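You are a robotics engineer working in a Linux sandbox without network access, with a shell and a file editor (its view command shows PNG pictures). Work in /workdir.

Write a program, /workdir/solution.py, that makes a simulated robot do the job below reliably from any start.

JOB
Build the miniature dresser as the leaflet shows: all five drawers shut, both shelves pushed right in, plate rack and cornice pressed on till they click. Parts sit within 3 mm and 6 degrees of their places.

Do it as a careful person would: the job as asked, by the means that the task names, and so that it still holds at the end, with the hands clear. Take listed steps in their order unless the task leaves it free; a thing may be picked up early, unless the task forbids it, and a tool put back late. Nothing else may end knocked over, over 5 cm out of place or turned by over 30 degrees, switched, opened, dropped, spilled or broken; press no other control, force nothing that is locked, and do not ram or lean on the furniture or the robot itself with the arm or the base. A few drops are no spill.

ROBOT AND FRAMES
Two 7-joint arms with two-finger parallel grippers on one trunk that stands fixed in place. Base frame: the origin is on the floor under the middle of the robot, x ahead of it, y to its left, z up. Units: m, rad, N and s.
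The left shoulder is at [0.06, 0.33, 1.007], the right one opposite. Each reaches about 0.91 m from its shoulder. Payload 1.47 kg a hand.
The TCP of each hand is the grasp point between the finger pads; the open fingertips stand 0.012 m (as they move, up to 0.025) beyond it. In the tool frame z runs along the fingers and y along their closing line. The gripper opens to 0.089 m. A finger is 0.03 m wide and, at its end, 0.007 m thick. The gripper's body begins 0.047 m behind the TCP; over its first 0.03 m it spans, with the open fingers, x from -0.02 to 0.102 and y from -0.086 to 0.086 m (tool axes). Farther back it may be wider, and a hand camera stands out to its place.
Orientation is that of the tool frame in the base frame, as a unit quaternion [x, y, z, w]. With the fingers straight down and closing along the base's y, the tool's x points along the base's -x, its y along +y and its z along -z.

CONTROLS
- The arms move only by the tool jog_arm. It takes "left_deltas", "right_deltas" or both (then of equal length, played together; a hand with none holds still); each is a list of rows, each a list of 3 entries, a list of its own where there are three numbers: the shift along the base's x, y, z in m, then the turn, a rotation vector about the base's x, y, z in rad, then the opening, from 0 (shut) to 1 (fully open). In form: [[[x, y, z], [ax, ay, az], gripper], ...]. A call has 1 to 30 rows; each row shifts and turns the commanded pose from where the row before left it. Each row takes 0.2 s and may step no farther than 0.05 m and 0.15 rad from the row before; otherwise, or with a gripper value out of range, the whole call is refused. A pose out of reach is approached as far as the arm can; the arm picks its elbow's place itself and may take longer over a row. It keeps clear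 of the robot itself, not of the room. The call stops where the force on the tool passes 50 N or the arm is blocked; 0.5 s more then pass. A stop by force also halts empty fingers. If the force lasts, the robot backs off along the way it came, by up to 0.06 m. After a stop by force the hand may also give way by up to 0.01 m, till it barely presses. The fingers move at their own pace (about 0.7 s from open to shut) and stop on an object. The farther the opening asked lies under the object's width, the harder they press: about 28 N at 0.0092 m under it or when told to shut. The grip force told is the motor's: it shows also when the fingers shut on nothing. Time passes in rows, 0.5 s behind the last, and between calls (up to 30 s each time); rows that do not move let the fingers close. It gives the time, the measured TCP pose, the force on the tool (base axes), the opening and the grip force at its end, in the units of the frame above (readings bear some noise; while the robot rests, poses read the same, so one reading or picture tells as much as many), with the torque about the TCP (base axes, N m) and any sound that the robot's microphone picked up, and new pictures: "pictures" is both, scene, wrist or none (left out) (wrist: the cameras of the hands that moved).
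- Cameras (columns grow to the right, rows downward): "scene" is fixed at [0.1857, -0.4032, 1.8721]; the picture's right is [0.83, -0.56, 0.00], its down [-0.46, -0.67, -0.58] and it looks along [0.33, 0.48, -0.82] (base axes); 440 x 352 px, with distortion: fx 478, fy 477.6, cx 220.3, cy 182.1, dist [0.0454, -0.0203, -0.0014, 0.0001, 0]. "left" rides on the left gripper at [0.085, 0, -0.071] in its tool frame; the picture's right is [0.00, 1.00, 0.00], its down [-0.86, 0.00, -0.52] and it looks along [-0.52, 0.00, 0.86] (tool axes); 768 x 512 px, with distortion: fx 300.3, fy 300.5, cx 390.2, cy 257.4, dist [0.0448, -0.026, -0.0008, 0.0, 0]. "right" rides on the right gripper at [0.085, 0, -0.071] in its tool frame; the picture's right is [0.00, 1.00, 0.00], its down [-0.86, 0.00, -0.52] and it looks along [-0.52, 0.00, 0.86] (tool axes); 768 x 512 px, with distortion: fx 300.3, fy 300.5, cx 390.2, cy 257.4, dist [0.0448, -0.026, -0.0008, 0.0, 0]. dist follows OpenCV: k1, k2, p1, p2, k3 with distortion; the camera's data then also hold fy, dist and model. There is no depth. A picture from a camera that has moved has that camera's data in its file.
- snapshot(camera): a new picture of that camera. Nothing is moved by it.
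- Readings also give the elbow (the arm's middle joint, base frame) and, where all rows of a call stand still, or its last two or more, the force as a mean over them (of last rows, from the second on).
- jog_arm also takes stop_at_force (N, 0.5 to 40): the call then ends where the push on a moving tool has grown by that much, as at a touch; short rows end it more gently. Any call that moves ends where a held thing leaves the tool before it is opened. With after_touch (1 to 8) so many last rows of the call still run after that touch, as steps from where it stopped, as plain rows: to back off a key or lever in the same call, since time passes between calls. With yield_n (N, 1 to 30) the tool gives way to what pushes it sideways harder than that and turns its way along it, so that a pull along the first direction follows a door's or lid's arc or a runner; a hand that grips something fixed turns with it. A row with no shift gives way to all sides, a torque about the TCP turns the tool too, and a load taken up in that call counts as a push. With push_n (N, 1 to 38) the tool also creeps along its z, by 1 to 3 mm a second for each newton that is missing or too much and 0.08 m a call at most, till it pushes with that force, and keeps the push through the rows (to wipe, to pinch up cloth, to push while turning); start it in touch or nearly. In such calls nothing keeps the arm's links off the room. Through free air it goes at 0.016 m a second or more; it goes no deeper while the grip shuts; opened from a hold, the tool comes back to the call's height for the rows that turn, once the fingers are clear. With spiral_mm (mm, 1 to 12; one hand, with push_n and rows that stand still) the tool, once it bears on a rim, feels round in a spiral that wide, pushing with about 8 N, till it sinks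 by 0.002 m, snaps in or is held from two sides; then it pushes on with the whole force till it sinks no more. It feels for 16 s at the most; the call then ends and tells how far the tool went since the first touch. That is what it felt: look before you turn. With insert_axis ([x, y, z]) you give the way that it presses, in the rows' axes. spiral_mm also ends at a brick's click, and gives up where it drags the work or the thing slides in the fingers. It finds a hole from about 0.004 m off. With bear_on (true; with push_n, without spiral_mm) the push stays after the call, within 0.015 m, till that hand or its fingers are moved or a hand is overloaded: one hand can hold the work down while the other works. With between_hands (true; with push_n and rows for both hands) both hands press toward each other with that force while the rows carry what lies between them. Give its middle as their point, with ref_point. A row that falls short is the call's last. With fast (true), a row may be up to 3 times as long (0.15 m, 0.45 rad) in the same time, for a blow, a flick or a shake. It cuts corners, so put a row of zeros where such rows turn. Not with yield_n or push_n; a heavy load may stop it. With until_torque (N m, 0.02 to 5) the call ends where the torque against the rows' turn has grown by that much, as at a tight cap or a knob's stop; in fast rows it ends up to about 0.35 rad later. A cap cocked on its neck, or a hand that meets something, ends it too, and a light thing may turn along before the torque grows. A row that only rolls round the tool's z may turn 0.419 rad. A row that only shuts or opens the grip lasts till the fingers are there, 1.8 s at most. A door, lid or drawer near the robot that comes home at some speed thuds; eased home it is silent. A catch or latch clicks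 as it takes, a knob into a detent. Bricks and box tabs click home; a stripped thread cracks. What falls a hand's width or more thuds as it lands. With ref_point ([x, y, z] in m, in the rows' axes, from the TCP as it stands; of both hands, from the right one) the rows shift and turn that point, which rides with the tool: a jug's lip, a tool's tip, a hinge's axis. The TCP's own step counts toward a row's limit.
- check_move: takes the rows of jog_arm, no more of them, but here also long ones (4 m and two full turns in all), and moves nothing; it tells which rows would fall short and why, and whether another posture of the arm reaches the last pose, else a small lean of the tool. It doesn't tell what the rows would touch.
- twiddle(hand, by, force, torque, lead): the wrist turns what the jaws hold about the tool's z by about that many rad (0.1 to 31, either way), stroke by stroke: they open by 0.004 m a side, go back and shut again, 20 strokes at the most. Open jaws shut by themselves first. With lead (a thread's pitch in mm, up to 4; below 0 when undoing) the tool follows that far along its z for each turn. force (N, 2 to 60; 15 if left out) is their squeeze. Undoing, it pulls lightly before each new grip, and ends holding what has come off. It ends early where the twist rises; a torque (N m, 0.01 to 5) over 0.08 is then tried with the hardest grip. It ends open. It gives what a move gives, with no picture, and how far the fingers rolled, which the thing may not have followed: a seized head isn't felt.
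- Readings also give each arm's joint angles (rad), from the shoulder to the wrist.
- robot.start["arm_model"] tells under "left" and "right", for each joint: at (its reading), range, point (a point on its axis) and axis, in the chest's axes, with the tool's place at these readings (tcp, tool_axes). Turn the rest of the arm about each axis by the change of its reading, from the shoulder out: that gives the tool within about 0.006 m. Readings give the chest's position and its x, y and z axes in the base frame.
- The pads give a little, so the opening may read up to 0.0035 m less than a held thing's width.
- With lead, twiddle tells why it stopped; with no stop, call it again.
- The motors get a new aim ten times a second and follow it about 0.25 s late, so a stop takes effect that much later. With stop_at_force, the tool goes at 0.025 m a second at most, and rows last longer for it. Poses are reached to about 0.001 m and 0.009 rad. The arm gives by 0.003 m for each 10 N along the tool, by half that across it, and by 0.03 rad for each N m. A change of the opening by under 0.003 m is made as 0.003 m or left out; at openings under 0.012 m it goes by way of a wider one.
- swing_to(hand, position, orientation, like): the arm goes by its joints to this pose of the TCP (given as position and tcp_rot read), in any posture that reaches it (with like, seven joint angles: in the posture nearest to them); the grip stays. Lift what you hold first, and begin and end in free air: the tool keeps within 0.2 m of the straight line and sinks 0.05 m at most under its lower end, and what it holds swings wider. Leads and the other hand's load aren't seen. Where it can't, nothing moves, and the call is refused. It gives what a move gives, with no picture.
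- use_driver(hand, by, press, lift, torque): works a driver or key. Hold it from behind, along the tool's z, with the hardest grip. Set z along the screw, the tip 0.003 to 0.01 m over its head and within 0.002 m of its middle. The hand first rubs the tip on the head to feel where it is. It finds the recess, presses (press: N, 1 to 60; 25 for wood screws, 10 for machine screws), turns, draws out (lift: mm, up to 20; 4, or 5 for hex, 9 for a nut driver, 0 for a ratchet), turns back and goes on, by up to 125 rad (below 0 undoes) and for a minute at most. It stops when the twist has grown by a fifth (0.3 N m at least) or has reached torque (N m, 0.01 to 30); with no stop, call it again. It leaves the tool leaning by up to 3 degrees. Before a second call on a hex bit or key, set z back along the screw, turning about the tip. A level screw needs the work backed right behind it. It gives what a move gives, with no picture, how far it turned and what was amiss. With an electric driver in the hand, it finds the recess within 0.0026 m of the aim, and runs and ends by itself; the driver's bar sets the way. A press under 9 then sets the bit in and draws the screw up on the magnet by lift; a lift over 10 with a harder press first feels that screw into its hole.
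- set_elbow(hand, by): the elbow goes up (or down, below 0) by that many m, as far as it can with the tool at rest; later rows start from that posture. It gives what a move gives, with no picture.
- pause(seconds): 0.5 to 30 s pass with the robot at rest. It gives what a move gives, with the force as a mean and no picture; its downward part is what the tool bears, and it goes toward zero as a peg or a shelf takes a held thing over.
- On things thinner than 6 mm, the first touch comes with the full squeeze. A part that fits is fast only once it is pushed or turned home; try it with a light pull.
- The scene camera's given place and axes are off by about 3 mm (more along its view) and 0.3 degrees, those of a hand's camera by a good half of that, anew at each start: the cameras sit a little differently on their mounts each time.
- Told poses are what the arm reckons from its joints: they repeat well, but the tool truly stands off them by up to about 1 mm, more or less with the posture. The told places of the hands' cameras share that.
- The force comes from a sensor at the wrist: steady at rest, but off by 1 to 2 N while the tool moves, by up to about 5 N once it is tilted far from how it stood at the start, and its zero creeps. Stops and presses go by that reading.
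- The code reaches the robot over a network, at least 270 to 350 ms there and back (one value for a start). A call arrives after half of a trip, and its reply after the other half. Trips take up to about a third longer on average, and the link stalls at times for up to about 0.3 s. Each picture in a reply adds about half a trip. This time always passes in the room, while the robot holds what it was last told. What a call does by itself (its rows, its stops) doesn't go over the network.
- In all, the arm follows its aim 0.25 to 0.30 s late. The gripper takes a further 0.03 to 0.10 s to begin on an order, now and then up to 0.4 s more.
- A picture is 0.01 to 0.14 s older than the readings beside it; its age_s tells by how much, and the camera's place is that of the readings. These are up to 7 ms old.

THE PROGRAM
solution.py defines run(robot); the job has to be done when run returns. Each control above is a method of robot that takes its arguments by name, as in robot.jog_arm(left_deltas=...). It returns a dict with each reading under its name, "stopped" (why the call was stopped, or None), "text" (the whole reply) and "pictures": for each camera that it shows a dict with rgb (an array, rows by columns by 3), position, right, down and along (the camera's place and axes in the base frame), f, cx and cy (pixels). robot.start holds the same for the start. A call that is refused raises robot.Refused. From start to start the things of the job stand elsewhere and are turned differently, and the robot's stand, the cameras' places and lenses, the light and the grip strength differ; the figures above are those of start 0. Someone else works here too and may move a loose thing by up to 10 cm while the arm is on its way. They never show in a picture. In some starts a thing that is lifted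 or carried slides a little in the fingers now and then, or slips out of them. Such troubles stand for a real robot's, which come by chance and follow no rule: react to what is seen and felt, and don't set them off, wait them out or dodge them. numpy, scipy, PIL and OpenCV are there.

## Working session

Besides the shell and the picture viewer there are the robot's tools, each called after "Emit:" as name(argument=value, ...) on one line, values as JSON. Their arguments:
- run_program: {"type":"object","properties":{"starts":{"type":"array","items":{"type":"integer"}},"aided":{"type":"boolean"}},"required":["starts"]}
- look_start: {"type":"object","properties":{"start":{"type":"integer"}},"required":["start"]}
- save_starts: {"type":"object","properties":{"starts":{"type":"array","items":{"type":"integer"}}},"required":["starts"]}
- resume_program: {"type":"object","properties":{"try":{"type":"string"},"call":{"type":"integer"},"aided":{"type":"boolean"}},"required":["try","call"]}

Start 0 reads:
time: 0.0
left_position: [0.4245, 0.2549, 1.0814]
left_tcp_rot: [0.001, 1.0, 0.0, 0.0]
left_ft_force: [0.0, 0.0, 0.0]
left_ft_torque: [0.0, 0.0, 0.0]
left_gripper_width: 0.0888
left_gripper_force: 0.0
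left_joint angles: [1.288, -0.588, -0.798, 2.051, -0.408, 1.531, -2.543]
left_elbow: [0.059, 0.4671, 1.271]
right_position: [0.3813, -0.0886, 1.0912]
right_tcp_rot: [0.0, 1.0, 0.0, 0.0]
right_ft_force: [0.0, 0.0, 0.0]
right_ft_torque: [0.0, 0.0, 0.0]
right_gripper_width: 0.0888
right_gripper_force: 0.1
right_joint angles: [0.782, -0.258, -0.117, 1.951, -0.03, 1.447, -2.47]
right_elbow: [0.0469, -0.3519, 1.3041]
chest position: [0.0001, -0.0001, 1.0071]
chest axes: [[1.0, -0.0004, 0.0], [0.0004, 1.0, 0.0], [0.0, 0.0, 1.0]]
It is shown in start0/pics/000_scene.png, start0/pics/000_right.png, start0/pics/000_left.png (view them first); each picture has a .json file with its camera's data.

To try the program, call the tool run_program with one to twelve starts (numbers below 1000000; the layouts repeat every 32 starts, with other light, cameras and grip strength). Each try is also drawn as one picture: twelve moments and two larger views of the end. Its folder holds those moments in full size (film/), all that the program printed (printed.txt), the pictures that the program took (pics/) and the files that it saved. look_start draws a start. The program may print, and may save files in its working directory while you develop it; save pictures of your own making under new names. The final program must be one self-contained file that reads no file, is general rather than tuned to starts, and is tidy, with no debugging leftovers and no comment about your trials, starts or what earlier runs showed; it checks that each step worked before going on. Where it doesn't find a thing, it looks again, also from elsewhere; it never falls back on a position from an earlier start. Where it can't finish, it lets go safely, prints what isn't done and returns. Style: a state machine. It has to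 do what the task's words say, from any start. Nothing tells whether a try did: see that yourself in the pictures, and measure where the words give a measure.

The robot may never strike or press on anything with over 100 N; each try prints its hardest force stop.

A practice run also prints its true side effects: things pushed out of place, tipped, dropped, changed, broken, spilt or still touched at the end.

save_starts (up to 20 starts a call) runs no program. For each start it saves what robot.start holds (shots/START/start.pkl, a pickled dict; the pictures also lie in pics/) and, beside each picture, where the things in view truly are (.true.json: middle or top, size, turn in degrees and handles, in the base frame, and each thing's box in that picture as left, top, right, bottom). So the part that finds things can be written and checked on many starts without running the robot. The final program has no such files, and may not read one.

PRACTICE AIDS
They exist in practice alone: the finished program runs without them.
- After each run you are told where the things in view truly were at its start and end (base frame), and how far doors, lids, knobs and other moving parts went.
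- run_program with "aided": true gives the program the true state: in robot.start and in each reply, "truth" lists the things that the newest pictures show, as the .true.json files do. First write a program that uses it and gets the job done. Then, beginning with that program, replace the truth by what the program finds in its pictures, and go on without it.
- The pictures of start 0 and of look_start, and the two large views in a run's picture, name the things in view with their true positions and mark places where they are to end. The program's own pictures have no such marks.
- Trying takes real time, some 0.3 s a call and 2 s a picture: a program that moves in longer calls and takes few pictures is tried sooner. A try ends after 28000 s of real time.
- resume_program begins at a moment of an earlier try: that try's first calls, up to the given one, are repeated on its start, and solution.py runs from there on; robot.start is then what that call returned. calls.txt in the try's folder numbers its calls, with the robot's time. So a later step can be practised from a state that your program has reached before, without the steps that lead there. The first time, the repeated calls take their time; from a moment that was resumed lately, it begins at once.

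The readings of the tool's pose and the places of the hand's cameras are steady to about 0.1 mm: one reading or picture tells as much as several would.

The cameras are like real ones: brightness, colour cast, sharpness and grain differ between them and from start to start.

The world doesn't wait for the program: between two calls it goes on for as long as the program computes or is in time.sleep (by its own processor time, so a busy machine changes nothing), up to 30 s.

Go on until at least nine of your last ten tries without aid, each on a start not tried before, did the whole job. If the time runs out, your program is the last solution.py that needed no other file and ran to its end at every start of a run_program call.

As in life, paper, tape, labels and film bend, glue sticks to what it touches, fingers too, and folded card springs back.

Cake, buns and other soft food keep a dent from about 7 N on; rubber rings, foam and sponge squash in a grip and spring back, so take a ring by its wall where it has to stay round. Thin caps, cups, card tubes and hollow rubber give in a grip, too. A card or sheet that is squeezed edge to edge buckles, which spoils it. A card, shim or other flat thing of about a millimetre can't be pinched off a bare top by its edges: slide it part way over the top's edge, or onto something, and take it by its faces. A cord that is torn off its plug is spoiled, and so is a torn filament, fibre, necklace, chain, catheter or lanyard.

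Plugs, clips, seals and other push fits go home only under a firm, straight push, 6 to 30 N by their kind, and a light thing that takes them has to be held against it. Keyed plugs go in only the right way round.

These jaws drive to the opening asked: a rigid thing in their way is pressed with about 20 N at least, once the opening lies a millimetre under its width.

```bash
cd /workdir; ls -laR . | head -50; cat start0/pics/*.json
```

```text
.:
total 16
drwxr-xr-x  4 agent agent 4096 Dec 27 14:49 .
drwxr-xr-x 22 root  root  4096 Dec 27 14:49 ..
drwxr-xr-x  2 agent agent 4096 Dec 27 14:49 pics
drwxr-xr-x  3 agent agent 4096 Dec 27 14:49 start0

./pics:
total 8
drwxr-xr-x 2 agent agent 4096 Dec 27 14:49 .
drwxr-xr-x 4 agent agent 4096 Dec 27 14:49 ..

./start0:
total 12
drwxr-xr-x 3 agent agent 4096 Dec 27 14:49 .
drwxr-xr-x 4 agent agent 4096 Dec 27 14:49 ..
drwxr-xr-x 2 agent agent 4096 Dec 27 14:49 pics

./start0/pics:
total 1308
drwxr-xr-x 2 agent agent   4096 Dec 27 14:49 .
drwxr-xr-x 3 agent agent   4096 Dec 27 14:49 ..
-rw-r--r-- 1 agent agent    272 Jan  1  1970 000_left.json
-rw-r--r-- 1 agent agent 522469 Jan  1  1970 000_left.png
-rw-r--r-- 1 agent agent    270 Jan  1  1970 000_right.json
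-rw-r--r-- 1 agent agent 524576 Jan  1  1970 000_right.png
-rw-r--r-- 1 agent agent    278 Jan  1  1970 000_scene.json
-rw-r--r-- 1 agent agent 265547 Jan  1  1970 000_scene.png
{"position": [0.3395, 0.2549, 1.1517], "right": [0.0024, 1.0, -0.0006], "down": [0.8556, -0.0017, 0.5176], "along": [0.5176, -0.0017, -0.8556], "f": 300.3, "cx": 390.2, "cy": 257.4, "fy": 300.5, "dist": [0.0448, -0.026, -0.0008, 0.0, 0], "model": "radial", "age_s": 0.024}{"position": [0.2964, -0.0891, 1.163], "right": [0.0009, 1.0, -0.0005], "down": [0.8554, -0.0005, 0.518], "along": [0.518, -0.0009, -0.8554], "f": 300.3, "cx": 390.2, "cy": 257.4, "fy": 300.5, "dist": [0.0448, -0.026, -0.0008, 0.0, 0], "model": "radial", "age_s": 0.031}{"position": [0.1857, -0.4032, 1.8721], "right": [0.8266, -0.5628, 0.0], "down": [-0.4594, -0.6747, -0.5778], "along": [0.3252, 0.4776, -0.8162], "f": 478.0, "cx": 220.3, "cy": 182.1, "fy": 477.6, "dist": [0.0454, -0.0203, -0.0014, 0.0001, 0], "model": "radial", "age_s": 0.034}
```

View /workdir/start0/pics/000_scene.png

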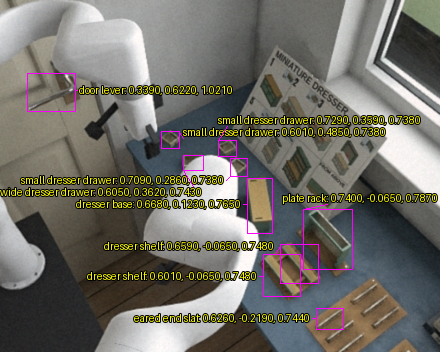

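View /workdir/start0/pics/000_right.png

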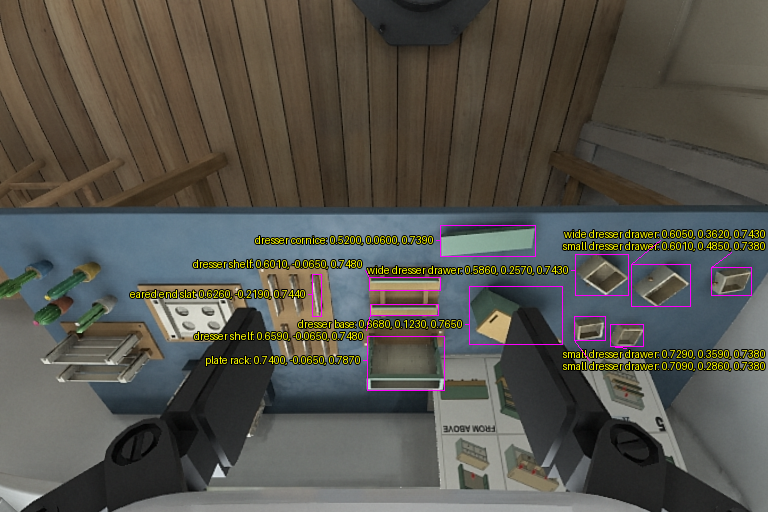

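View /workdir/start0/pics/000_left.png

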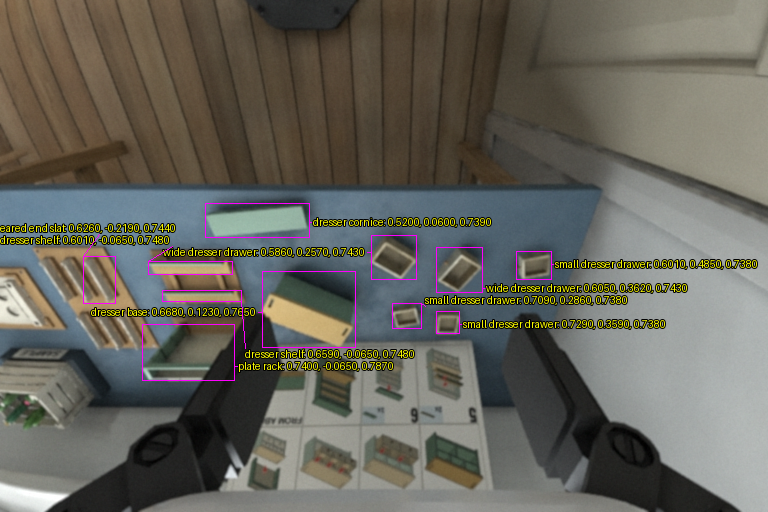

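Emit:
save_starts(starts=[0,1,2,3,4,5,6,7,8,9,10,11,12,13,14,15])

```text
shots/0: start.pkl, pics/000_scene.true.json, pics/000_right.true.json, pics/000_left.true.json
shots/1: start.pkl, pics/000_scene.true.json, pics/000_right.true.json, pics/000_left.true.json
shots/2: start.pkl, pics/000_scene.true.json, pics/000_right.true.json, pics/000_left.true.json
shots/3: start.pkl, pics/000_scene.true.json, pics/000_right.true.json, pics/000_left.true.json
shots/4: start.pkl, pics/000_scene.true.json, pics/000_right.true.json, pics/000_left.true.json
shots/5: start.pkl, pics/000_scene.true.json, pics/000_right.true.json, pics/000_left.true.json
shots/6: start.pkl, pics/000_scene.true.json, pics/000_right.true.json, pics/000_left.true.json
shots/7: start.pkl, pics/000_scene.true.json, pics/000_right.true.json, pics/000_left.true.json
shots/8: start.pkl, pics/000_scene.true.json, pics/000_right.true.json, pics/000_left.true.json
shots/9: start.pkl, pics/000_scene.true.json, pics/000_right.true.json, pics/000_left.true.json
shots/10: start.pkl, pics/000_scene.true.json, pics/000_right.true.json, pics/000_left.true.json
shots/11: start.pkl, pics/000_scene.true.json, pics/000_right.true.json, pics/000_left.true.json
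shots/12: start.pkl, pics/000_scene.true.json, pics/000_right.true.json, pics/000_left.true.json
shots/13: start.pkl, pics/000_scene.true.json, pics/000_right.true.json, pics/000_left.true.json
shots/14: start.pkl, pics/000_scene.true.json, pics/000_right.true.json, pics/000_left.true.json
shots/15: start.pkl, pics/000_scene.true.json, pics/000_right.true.json, pics/000_left.true.json
```

Emit:
look_start(start=1)

```text
time: 0.0
left_position: [0.3666, 0.1378, 1.0769]
left_tcp_rot: [0.001, 1.0, 0.0, 0.0]
left_ft_force: [0.0, 0.0, 0.0]
left_ft_torque: [0.0, 0.0, 0.0]
left_gripper_width: 0.0887
left_gripper_force: 0.1
left_joint angles: [0.649, -0.396, -0.072, 2.114, -0.028, 1.424, -2.555]
left_elbow: [0.0109, 0.3721, 1.297]
right_position: [0.4344, -0.1608, 1.035]
right_tcp_rot: [0.001, 1.0, 0.0, 0.0]
right_ft_force: [0.0, 0.0, 0.0]
right_ft_torque: [0.0, 0.0, 0.0]
right_gripper_width: 0.0887
right_gripper_force: 0.1
right_joint angles: [1.447, -0.386, -0.871, 2.077, -0.302, 1.332, -2.454]
right_elbow: [0.0901, -0.413, 1.291]
chest position: [0.0, 0.0, 1.007]
chest axes: [[1.0, -0.0004, 0.0], [0.0004, 1.0, 0.0], [0.0, 0.0, 1.0]]
pictures: runs/002_start1/pics/000_scene.png, runs/002_start1/pics/000_right.png, runs/002_start1/pics/000_left.png
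```

```bash
cd /workdir; ls -R shots/0 runs; cat shots/0/pics/000_right.true.json; echo; cat shots/0/pics/000_left.true.json; echo; cat shots/0/pics/000_scene.true.json; nproc; free -g; python3 -V; python3 -c "import cv2, scipy, numpy; print(cv2.__version__, scipy.__version__, numpy.__version__)"; pip list 2>/dev/null
```

```text
runs:
002_start1

runs/002_start1:
pics

runs/002_start1/pics:
000_left.json
000_left.png
000_right.json
000_right.png
000_scene.json
000_scene.png

shots/0:
pics
start.pkl

shots/0/pics:
000_left.json
000_left.png
000_left.true.json
000_right.json
000_right.png
000_right.true.json
000_scene.json
000_scene.png
000_scene.true.json
{"time_s": 0.0, "things": [{"name": "dresser base", "centre": [0.668, 0.123, 0.765], "size": [0.136, 0.051, 0.07], "yaw": 61.0, "tilt": 0, "foot_top_z": [0.73, 0.8], "box": [469, 286, 562, 344]}, {"name": "small dresser drawer", "centre": [0.601, 0.485, 0.738], "size": [0.037, 0.049, 0.016], "yaw": 13.0, "tilt": 0, "foot_top_z": [0.73, 0.746], "box": [711, 267, 751, 295]}, {"name": "small dresser drawer", "centre": [0.729, 0.359, 0.738], "size": [0.037, 0.049, 0.016], "yaw": 89.0, "tilt": 0, "foot_top_z": [0.73, 0.746], "box": [610, 324, 643, 346]}, {"name": "small dresser drawer", "centre": [0.709, 0.286, 0.738], "size": [0.037, 0.049, 0.016], "yaw": -167.0, "tilt": 0, "foot_top_z": [0.73, 0.746], "box": [574, 316, 605, 340]}, {"name": "wide dresser drawer", "centre": [0.605, 0.362, 0.743], "size": [0.058, 0.049, 0.026], "yaw": -33.0, "tilt": 0, "foot_top_z": [0.73, 0.756], "box": [631, 264, 690, 306]}, {"name": "wide dresser drawer", "centre": [0.586, 0.257, 0.743], "size": [0.058, 0.049, 0.026], "yaw": 56.0, "tilt": 0, "foot_top_z": [0.73, 0.756], "box": [575, 254, 628, 295]}, {"name": "dresser shelf", "centre": [0.601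, -0.065, 0.748], "size": [0.121, 0.024, 0.011], "yaw": -90.0, "tilt": 0, "foot_top_z": [0.743, 0.754], "box": [369, 277, 440, 290]}, {"name": "dresser shelf", "centre": [0.659, -0.065, 0.748], "size": [0.121, 0.024, 0.011], "yaw": -90.0, "tilt": 0, "foot_top_z": [0.743, 0.754], "box": [370, 304, 438, 315]}, {"name": "plate rack", "centre": [0.74, -0.065, 0.787], "size": [0.128, 0.028, 0.102], "yaw": -90.0, "tilt": 0, "foot_top_z": [0.736, 0.838], "box": [367, 336, 444, 390]}, {"name": "dresser cornice", "centre": [0.52, 0.06, 0.739], "size": [0.14, 0.034, 0.019], "yaw": 96.0, "tilt": 0, "foot_top_z": [0.73, 0.749], "box": [440, 225, 535, 256]}, {"name": "door lever", "centre": [0.339, 0.622, 1.021], "handles": [[0.308, 0.544, 1.022]], "moves": "turns", "axis": [0.0, -1.0, 0.0], "pivot": [0.378, 0.602, 1.02], "now": -0.0, "shut_open": [0.0, 40.0]}, {"name": "eared end slat", "centre": [0.626, -0.219, 0.744], "size": [0.003, 0.08, 0.019], "yaw": -90.0, "tilt": 0, "foot_top_z": [0.735, 0.754], "box": [312, 274, 321, 316]}]}
{"time_s": 0.0, "things": [{"name": "dresser base", "centre": [0.668, 0.123, 0.765], "size": [0.136, 0.051, 0.07], "yaw": 61.0, "tilt": 0, "foot_top_z": [0.73, 0.8], "box": [262, 271, 355, 347]}, {"name": "small dresser drawer", "centre": [0.601, 0.485, 0.738], "size": [0.037, 0.049, 0.016], "yaw": 13.0, "tilt": 0, "foot_top_z": [0.73, 0.746], "box": [516, 251, 551, 279]}, {"name": "small dresser drawer", "centre": [0.729, 0.359, 0.738], "size": [0.037, 0.049, 0.016], "yaw": 89.0, "tilt": 0, "foot_top_z": [0.73, 0.746], "box": [436, 311, 459, 333]}, {"name": "small dresser drawer", "centre": [0.709, 0.286, 0.738], "size": [0.037, 0.049, 0.016], "yaw": -167.0, "tilt": 0, "foot_top_z": [0.73, 0.746], "box": [392, 303, 421, 328]}, {"name": "wide dresser drawer",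 "centre": [0.605, 0.362, 0.743], "size": [0.058, 0.049, 0.026], "yaw": -33.0, "tilt": 0, "foot_top_z": [0.73, 0.756], "box": [436, 247, 482, 292]}, {"name": "wide dresser drawer", "centre": [0.586, 0.257, 0.743], "size": [0.058, 0.049, 0.026], "yaw": 56.0, "tilt": 0, "foot_top_z": [0.73, 0.756], "box": [371, 235, 416, 279]}, {"name": "dresser shelf", "centre": [0.601, -0.065, 0.748], "size": [0.121, 0.024, 0.011], "yaw": -90.0, "tilt": 0, "foot_top_z": [0.743, 0.754], "box": [148, 261, 232, 274]}, {"name": "dresser shelf", "centre": [0.659, -0.065, 0.748], "size": [0.121, 0.024, 0.011], "yaw": -90.0, "tilt": 0, "foot_top_z": [0.743, 0.754], "box": [162, 290, 241, 301]}, {"name": "plate rack", "centre": [0.74, -0.065, 0.787], "size": [0.128, 0.028, 0.102], "yaw": -90.0, "tilt": 0, "foot_top_z": [0.736, 0.838], "box": [142, 324, 234, 380]}, {"name": "dresser cornice", "centre": [0.52, 0.06, 0.739], "size": [0.14, 0.034, 0.019], "yaw": 96.0, "tilt": 0, "foot_top_z": [0.73, 0.749], "box": [205, 203, 309, 237]}, {"name": "door lever", "centre": [0.339, 0.622, 1.021], "handles": [[0.308, 0.544, 1.022]], "moves": "turns", "axis": [0.0, -1.0, 0.0], "pivot": [0.378, 0.602, 1.02], "now": -0.0, "shut_open": [0.0, 40.0]}, {"name": "eared end slat", "centre": [0.626, -0.219, 0.744], "size": [0.003, 0.08, 0.019], "yaw": -90.0, "tilt": 0, "foot_top_z": [0.735, 0.754], "box": [83, 256, 115, 303]}]}
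{"time_s": 0.0, "things": [{"name": "dresser base", "centre": [0.668, 0.123, 0.765], "size": [0.136, 0.051, 0.07], "yaw": 61.0, "tilt": 0, "foot_top_z": [0.73, 0.8], "box": [247, 178, 272, 233]}, {"name": "small dresser drawer", "centre": [0.601, 0.485, 0.738], "size": [0.037, 0.049, 0.016], "yaw": 13.0, "tilt": 0, "foot_top_z": [0.73, 0.746], "box": [161, 131, 179, 148]}, {"name": "small dresser drawer", "centre": [0.729, 0.359, 0.738], "size": [0.037, 0.049, 0.016], "yaw": 89.0, "tilt": 0, "foot_top_z": [0.73, 0.746], "box": [218, 140, 236, 156]}, {"name": "small dresser drawer", "centre": [0.709, 0.286, 0.738], "size": [0.037, 0.049, 0.016], "yaw": -167.0, "tilt": 0, "foot_top_z": [0.73, 0.746], "box": [230, 158, 247, 176]}, {"name": "wide dresser drawer", "centre": [0.605, 0.362, 0.743], "size": [0.058, 0.049, 0.026], "yaw": -33.0, "tilt": 0, "foot_top_z": [0.73, 0.756], "box": [183, 155, 203, 170]}, {"name": "wide dresser drawer", "centre": [0.586, 0.257, 0.743], "size": [0.058, 0.049, 0.026], "yaw": 56.0, "tilt": 0, "foot_top_z": [0.73, 0.756]}, {"name": "dresser shelf", "centre": [0.601, -0.065, 0.748], "size": [0.121, 0.024, 0.011], "yaw": -90.0, "tilt": 0, "foot_top_z": [0.743, 0.754], "box": [263, 254, 300, 296]}, {"name": "dresser shelf", "centre": [0.659, -0.065, 0.748], "size": [0.121, 0.024, 0.011], "yaw": -90.0, "tilt": 0, "foot_top_z": [0.743, 0.754], "box": [280, 244, 318, 283]}, {"name": "plate rack", "centre": [0.74, -0.065, 0.787], "size": [0.128, 0.028, 0.102], "yaw": -90.0, "tilt": 0, "foot_top_z": [0.736, 0.838], "box": [303, 209, 352, 269]}, {"name": "dresser cornice", "centre": [0.52, 0.06, 0.739], "size": [0.14, 0.034, 0.019], "yaw": 96.0, "tilt": 0, "foot_top_z": [0.73, 0.749]}, {"name": "door lever", "centre": [0.339, 0.622, 1.021], "handles":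 [[0.308, 0.544, 1.022]], "moves": "turns", "axis": [0.0, -1.0, 0.0], "pivot": [0.378, 0.602, 1.02], "now": -0.0, "shut_open": [0.0, 40.0], "box": [27, 73, 75, 111]}, {"name": "eared end slat", "centre": [0.626, -0.219, 0.744], "size": [0.003, 0.08, 0.019], "yaw": -90.0, "tilt": 0, "foot_top_z": [0.735, 0.754], "box": [316, 308, 343, 329]}]}2
               total        used        free      shared  buff/cache   available
Mem:               3           0           3           0           0           3
Swap:              0           0           0
Python 3.13.15
4.12.0 1.16.1 2.3.5
```

```bash
cd /workdir; python3 -c "
import pickle
s=pickle.load(open('shots/0/start.pkl','rb'))
for k,v in s.items():
    if k=='pictures':
        for c,p in v.items():
            print(c,{a:(b if a!='rgb' else b.shape) for a,b in p.items()})
    else: print(k,repr(v))
"
```

```text
stopped None
text 'time: 0.0\nleft_position: [0.4245, 0.2549, 1.0814]\nleft_tcp_rot: [0.001, 1.0, 0.0, 0.0]\nleft_ft_force: [0.0, 0.0, 0.0]\nleft_ft_torque: [0.0, 0.0, 0.0]\nleft_gripper_width: 0.0888\nleft_gripper_force: 0.0\nleft_joint angles: [1.288, -0.588, -0.798, 2.051, -0.408, 1.531, -2.543]\nleft_elbow: [0.059, 0.4671, 1.271]\nright_position: [0.3813, -0.0886, 1.0912]\nright_tcp_rot: [0.0, 1.0, 0.0, 0.0]\nright_ft_force: [0.0, 0.0, 0.0]\nright_ft_torque: [0.0, 0.0, 0.0]\nright_gripper_width: 0.0888\nright_gripper_force: 0.1\nright_joint angles: [0.782, -0.258, -0.117, 1.951, -0.03, 1.447, -2.47]\nright_elbow: [0.0469, -0.3519, 1.3041]\nchest position: [0.0001, -0.0001, 1.0071]\nchest axes: [[1.0, -0.0004, 0.0], [0.0004, 1.0, 0.0], [0.0, 0.0, 1.0]]'
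time 0.0
left_position [0.4245, 0.2549, 1.0814]
left_tcp_rot [0.001, 1.0, 0.0, 0.0]
left_ft_force [0.0, 0.0, 0.0]
left_ft_torque [0.0, 0.0, 0.0]
left_gripper_width 0.0888
left_gripper_force 0.0
left_joint angles [1.288, -0.588, -0.798, 2.051, -0.408, 1.531, -2.543]
left_elbow [0.059, 0.4671, 1.271]
right_position [0.3813, -0.0886, 1.0912]
right_tcp_rot [0.0, 1.0, 0.0, 0.0]
right_ft_force [0.0, 0.0, 0.0]
right_ft_torque [0.0, 0.0, 0.0]
right_gripper_width 0.0888
right_gripper_force 0.1
right_joint angles [0.782, -0.258, -0.117, 1.951, -0.03, 1.447, -2.47]
right_elbow [0.0469, -0.3519, 1.3041]
chest position [0.0001, -0.0001, 1.0071]
chest axes [[1.0, -0.0004, 0.0], [0.0004, 1.0, 0.0], [0.0, 0.0, 1.0]]
scene {'position': array([ 0.1857, -0.4032,  1.8721]), 'right': array([ 0.8266, -0.5628,  0.    ]), 'down': array([-0.4594, -0.6747, -0.5778]), 'along': array([ 0.3252,  0.4776, -0.8162]), 'f': 478.0, 'cx': 220.3, 'cy': 182.1, 'fy': 477.6, 'dist': array([ 0.0454, -0.0203, -0.0014,  0.0001,  0.    ]), 'model': 'radial', 'age_s': 0.034, 'rgb': (352, 440, 3)}
right {'position': array([ 0.2964, -0.0891,  1.163 ]), 'right': array([ 9.e-04,  1.e+00, -5.e-04]), 'down': array([ 8.554e-01, -5.000e-04,  5.180e-01]), 'along': array([ 0.518 , -0.0009, -0.8554]), 'f': 300.3, 'cx': 390.2, 'cy': 257.4, 'fy': 300.5, 'dist': array([ 0.0448, -0.026 , -0.0008,  0.    ,  0.    ]), 'model': 'radial', 'age_s': 0.031, 'rgb': (512, 768, 3)}
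left {'position': array([0.3395, 0.2549, 1.1517]), 'right': array([ 2.4e-03,  1.0e+00, -6.0e-04]), 'down': array([ 0.8556, -0.0017,  0.5176]), 'along': array([ 0.5176, -0.0017, -0.8556]), 'f': 300.3, 'cx': 390.2, 'cy': 257.4, 'fy': 300.5, 'dist': array([ 0.0448, -0.026 , -0.0008,  0.    ,  0.    ]), 'model': 'radial', 'age_s': 0.024, 'rgb': (512, 768, 3)}
arm_model {'left': {'at': [1.28735, -0.58818, -0.79727, 2.05146, -0.40858, 1.52996, -2.54347], 'range': [[-3.05433, 3.05433], [-2.02458, 2.05949], [-3.05433, 3.05433], [-0.05236, 3.15905], [-3.05433, 3.05433], [-1.65806, 3.10669], [-3.05433, 3.05433]], 'point': [[0.06, 0.33, 0.0], [0.06, 0.33, 0.0], [0.0145, 0.4861, 0.2438], [0.0591, 0.4673, 0.2641], [0.3615, 0.298, 0.3212], [0.3615, 0.298, 0.3212], [0.4242, 0.2551, 0.2242]], 'axis': [[0.0, 0.0, -1.0], [0.9601, 0.2796, 0.0], [0.1551, -0.5327, -0.832], [0.5044, 0.7668, -0.397], [-0.8249, 0.5638, 0.0409], [0.5643, 0.8256, 0.0], [0.0, -0.0001, 1.0]], 'slides': [False, False, False, False, False, False, False], 'tcp': [0.4242, 0.2551, 0.0744], 'tool_axes': [[-1.0, 0.0013, 0.0], [0.0013, 1.0, 0.0001], [0.0, 0.0001, -1.0]]}, 'right': {'at': [0.78208, -0.25866, -0.11764, 1.95198, -0.03054, 1.44618, -2.46947], 'range': [[-3.05433, 3.05433], [-2.02458, 2.05949], [-3.05433, 3.05433], [-0.05236, 3.15905], [-3.05433, 3.05433], [-1.65806, 3.10669], [-3.05433, 3.05433]], 'point': [[0.06, -0.33, 0.0], [0.06, -0.33, 0.0], [0.0069, -0.3828, 0.2833], [0.0469, -0.3517, 0.2966], [0.3218, -0.1359, 0.331], [0.3218, -0.1359, 0.331], [0.3814, -0.0885, 0.2341]], 'axis': [[0.0, 0.0, 1.0], [-0.7048, 0.7094, 0.0], [-0.1814, -0.1802, 0.9668], [-0.6195, 0.7844, 0.03], [0.7764, 0.6179, -0.1239], [-0.6227, 0.7825, -0.0003], [0.0006, 0.0001, -1.0]], 'slides': [False, False, False, False, False, False,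 False], 'tcp': [0.3815, -0.0885, 0.0843], 'tool_axes': [[-1.0, -0.0001, -0.0006], [-0.0001, 1.0, 0.0001], [0.0006, 0.0001, -1.0]]}}
```

View /workdir/runs/002_start1/pics/000_right.png

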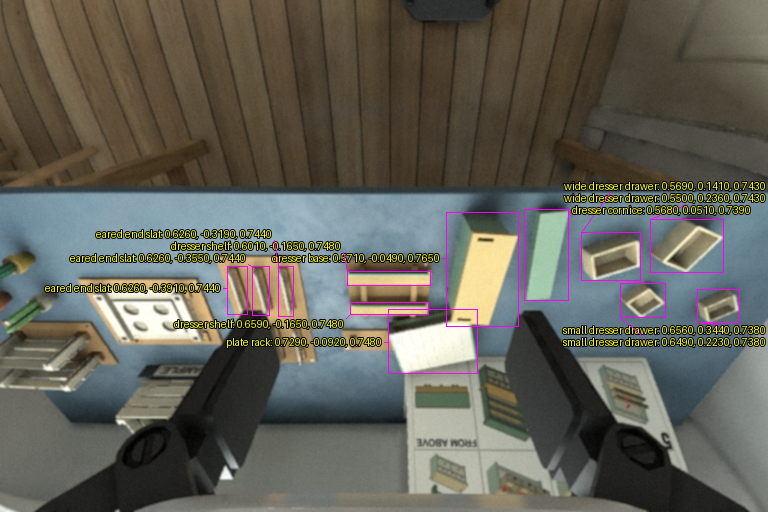

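View /workdir/runs/002_start1/pics/000_scene.png

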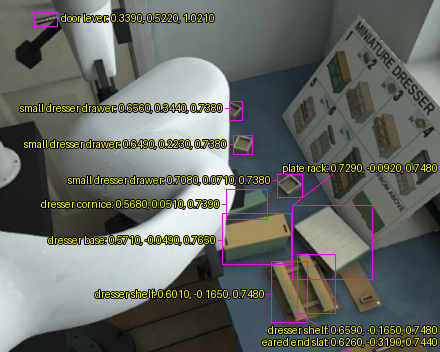

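Emit:
save_starts(starts=[16,17,18,19,20,21,22,23,24,25,26,27,28,29,30,31,32,33])

```text
shots/16: start.pkl, pics/000_scene.true.json, pics/000_right.true.json, pics/000_left.true.json
shots/17: start.pkl, pics/000_scene.true.json, pics/000_right.true.json, pics/000_left.true.json
shots/18: start.pkl, pics/000_scene.true.json, pics/000_right.true.json, pics/000_left.true.json
shots/19: start.pkl, pics/000_scene.true.json, pics/000_right.true.json, pics/000_left.true.json
shots/20: start.pkl, pics/000_scene.true.json, pics/000_right.true.json, pics/000_left.true.json
shots/21: start.pkl, pics/000_scene.true.json, pics/000_right.true.json, pics/000_left.true.json
shots/22: start.pkl, pics/000_scene.true.json, pics/000_right.true.json, pics/000_left.true.json
shots/23: start.pkl, pics/000_scene.true.json, pics/000_right.true.json, pics/000_left.true.json
shots/24: start.pkl, pics/000_scene.true.json, pics/000_right.true.json, pics/000_left.true.json
shots/25: start.pkl, pics/000_scene.true.json, pics/000_right.true.json, pics/000_left.true.json
shots/26: start.pkl, pics/000_scene.true.json, pics/000_right.true.json, pics/000_left.true.json
shots/27: start.pkl, pics/000_scene.true.json, pics/000_right.true.json, pics/000_left.true.json
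shots/28: start.pkl, pics/000_scene.true.json, pics/000_right.true.json, pics/000_left.true.json
shots/29: start.pkl, pics/000_scene.true.json, pics/000_right.true.json, pics/000_left.true.json
shots/30: start.pkl, pics/000_scene.true.json, pics/000_right.true.json, pics/000_left.true.json
shots/31: start.pkl, pics/000_scene.true.json, pics/000_right.true.json, pics/000_left.true.json
shots/32: start.pkl, pics/000_scene.true.json, pics/000_right.true.json, pics/000_left.true.json
shots/33: start.pkl, pics/000_scene.true.json, pics/000_right.true.json, pics/000_left.true.json
```

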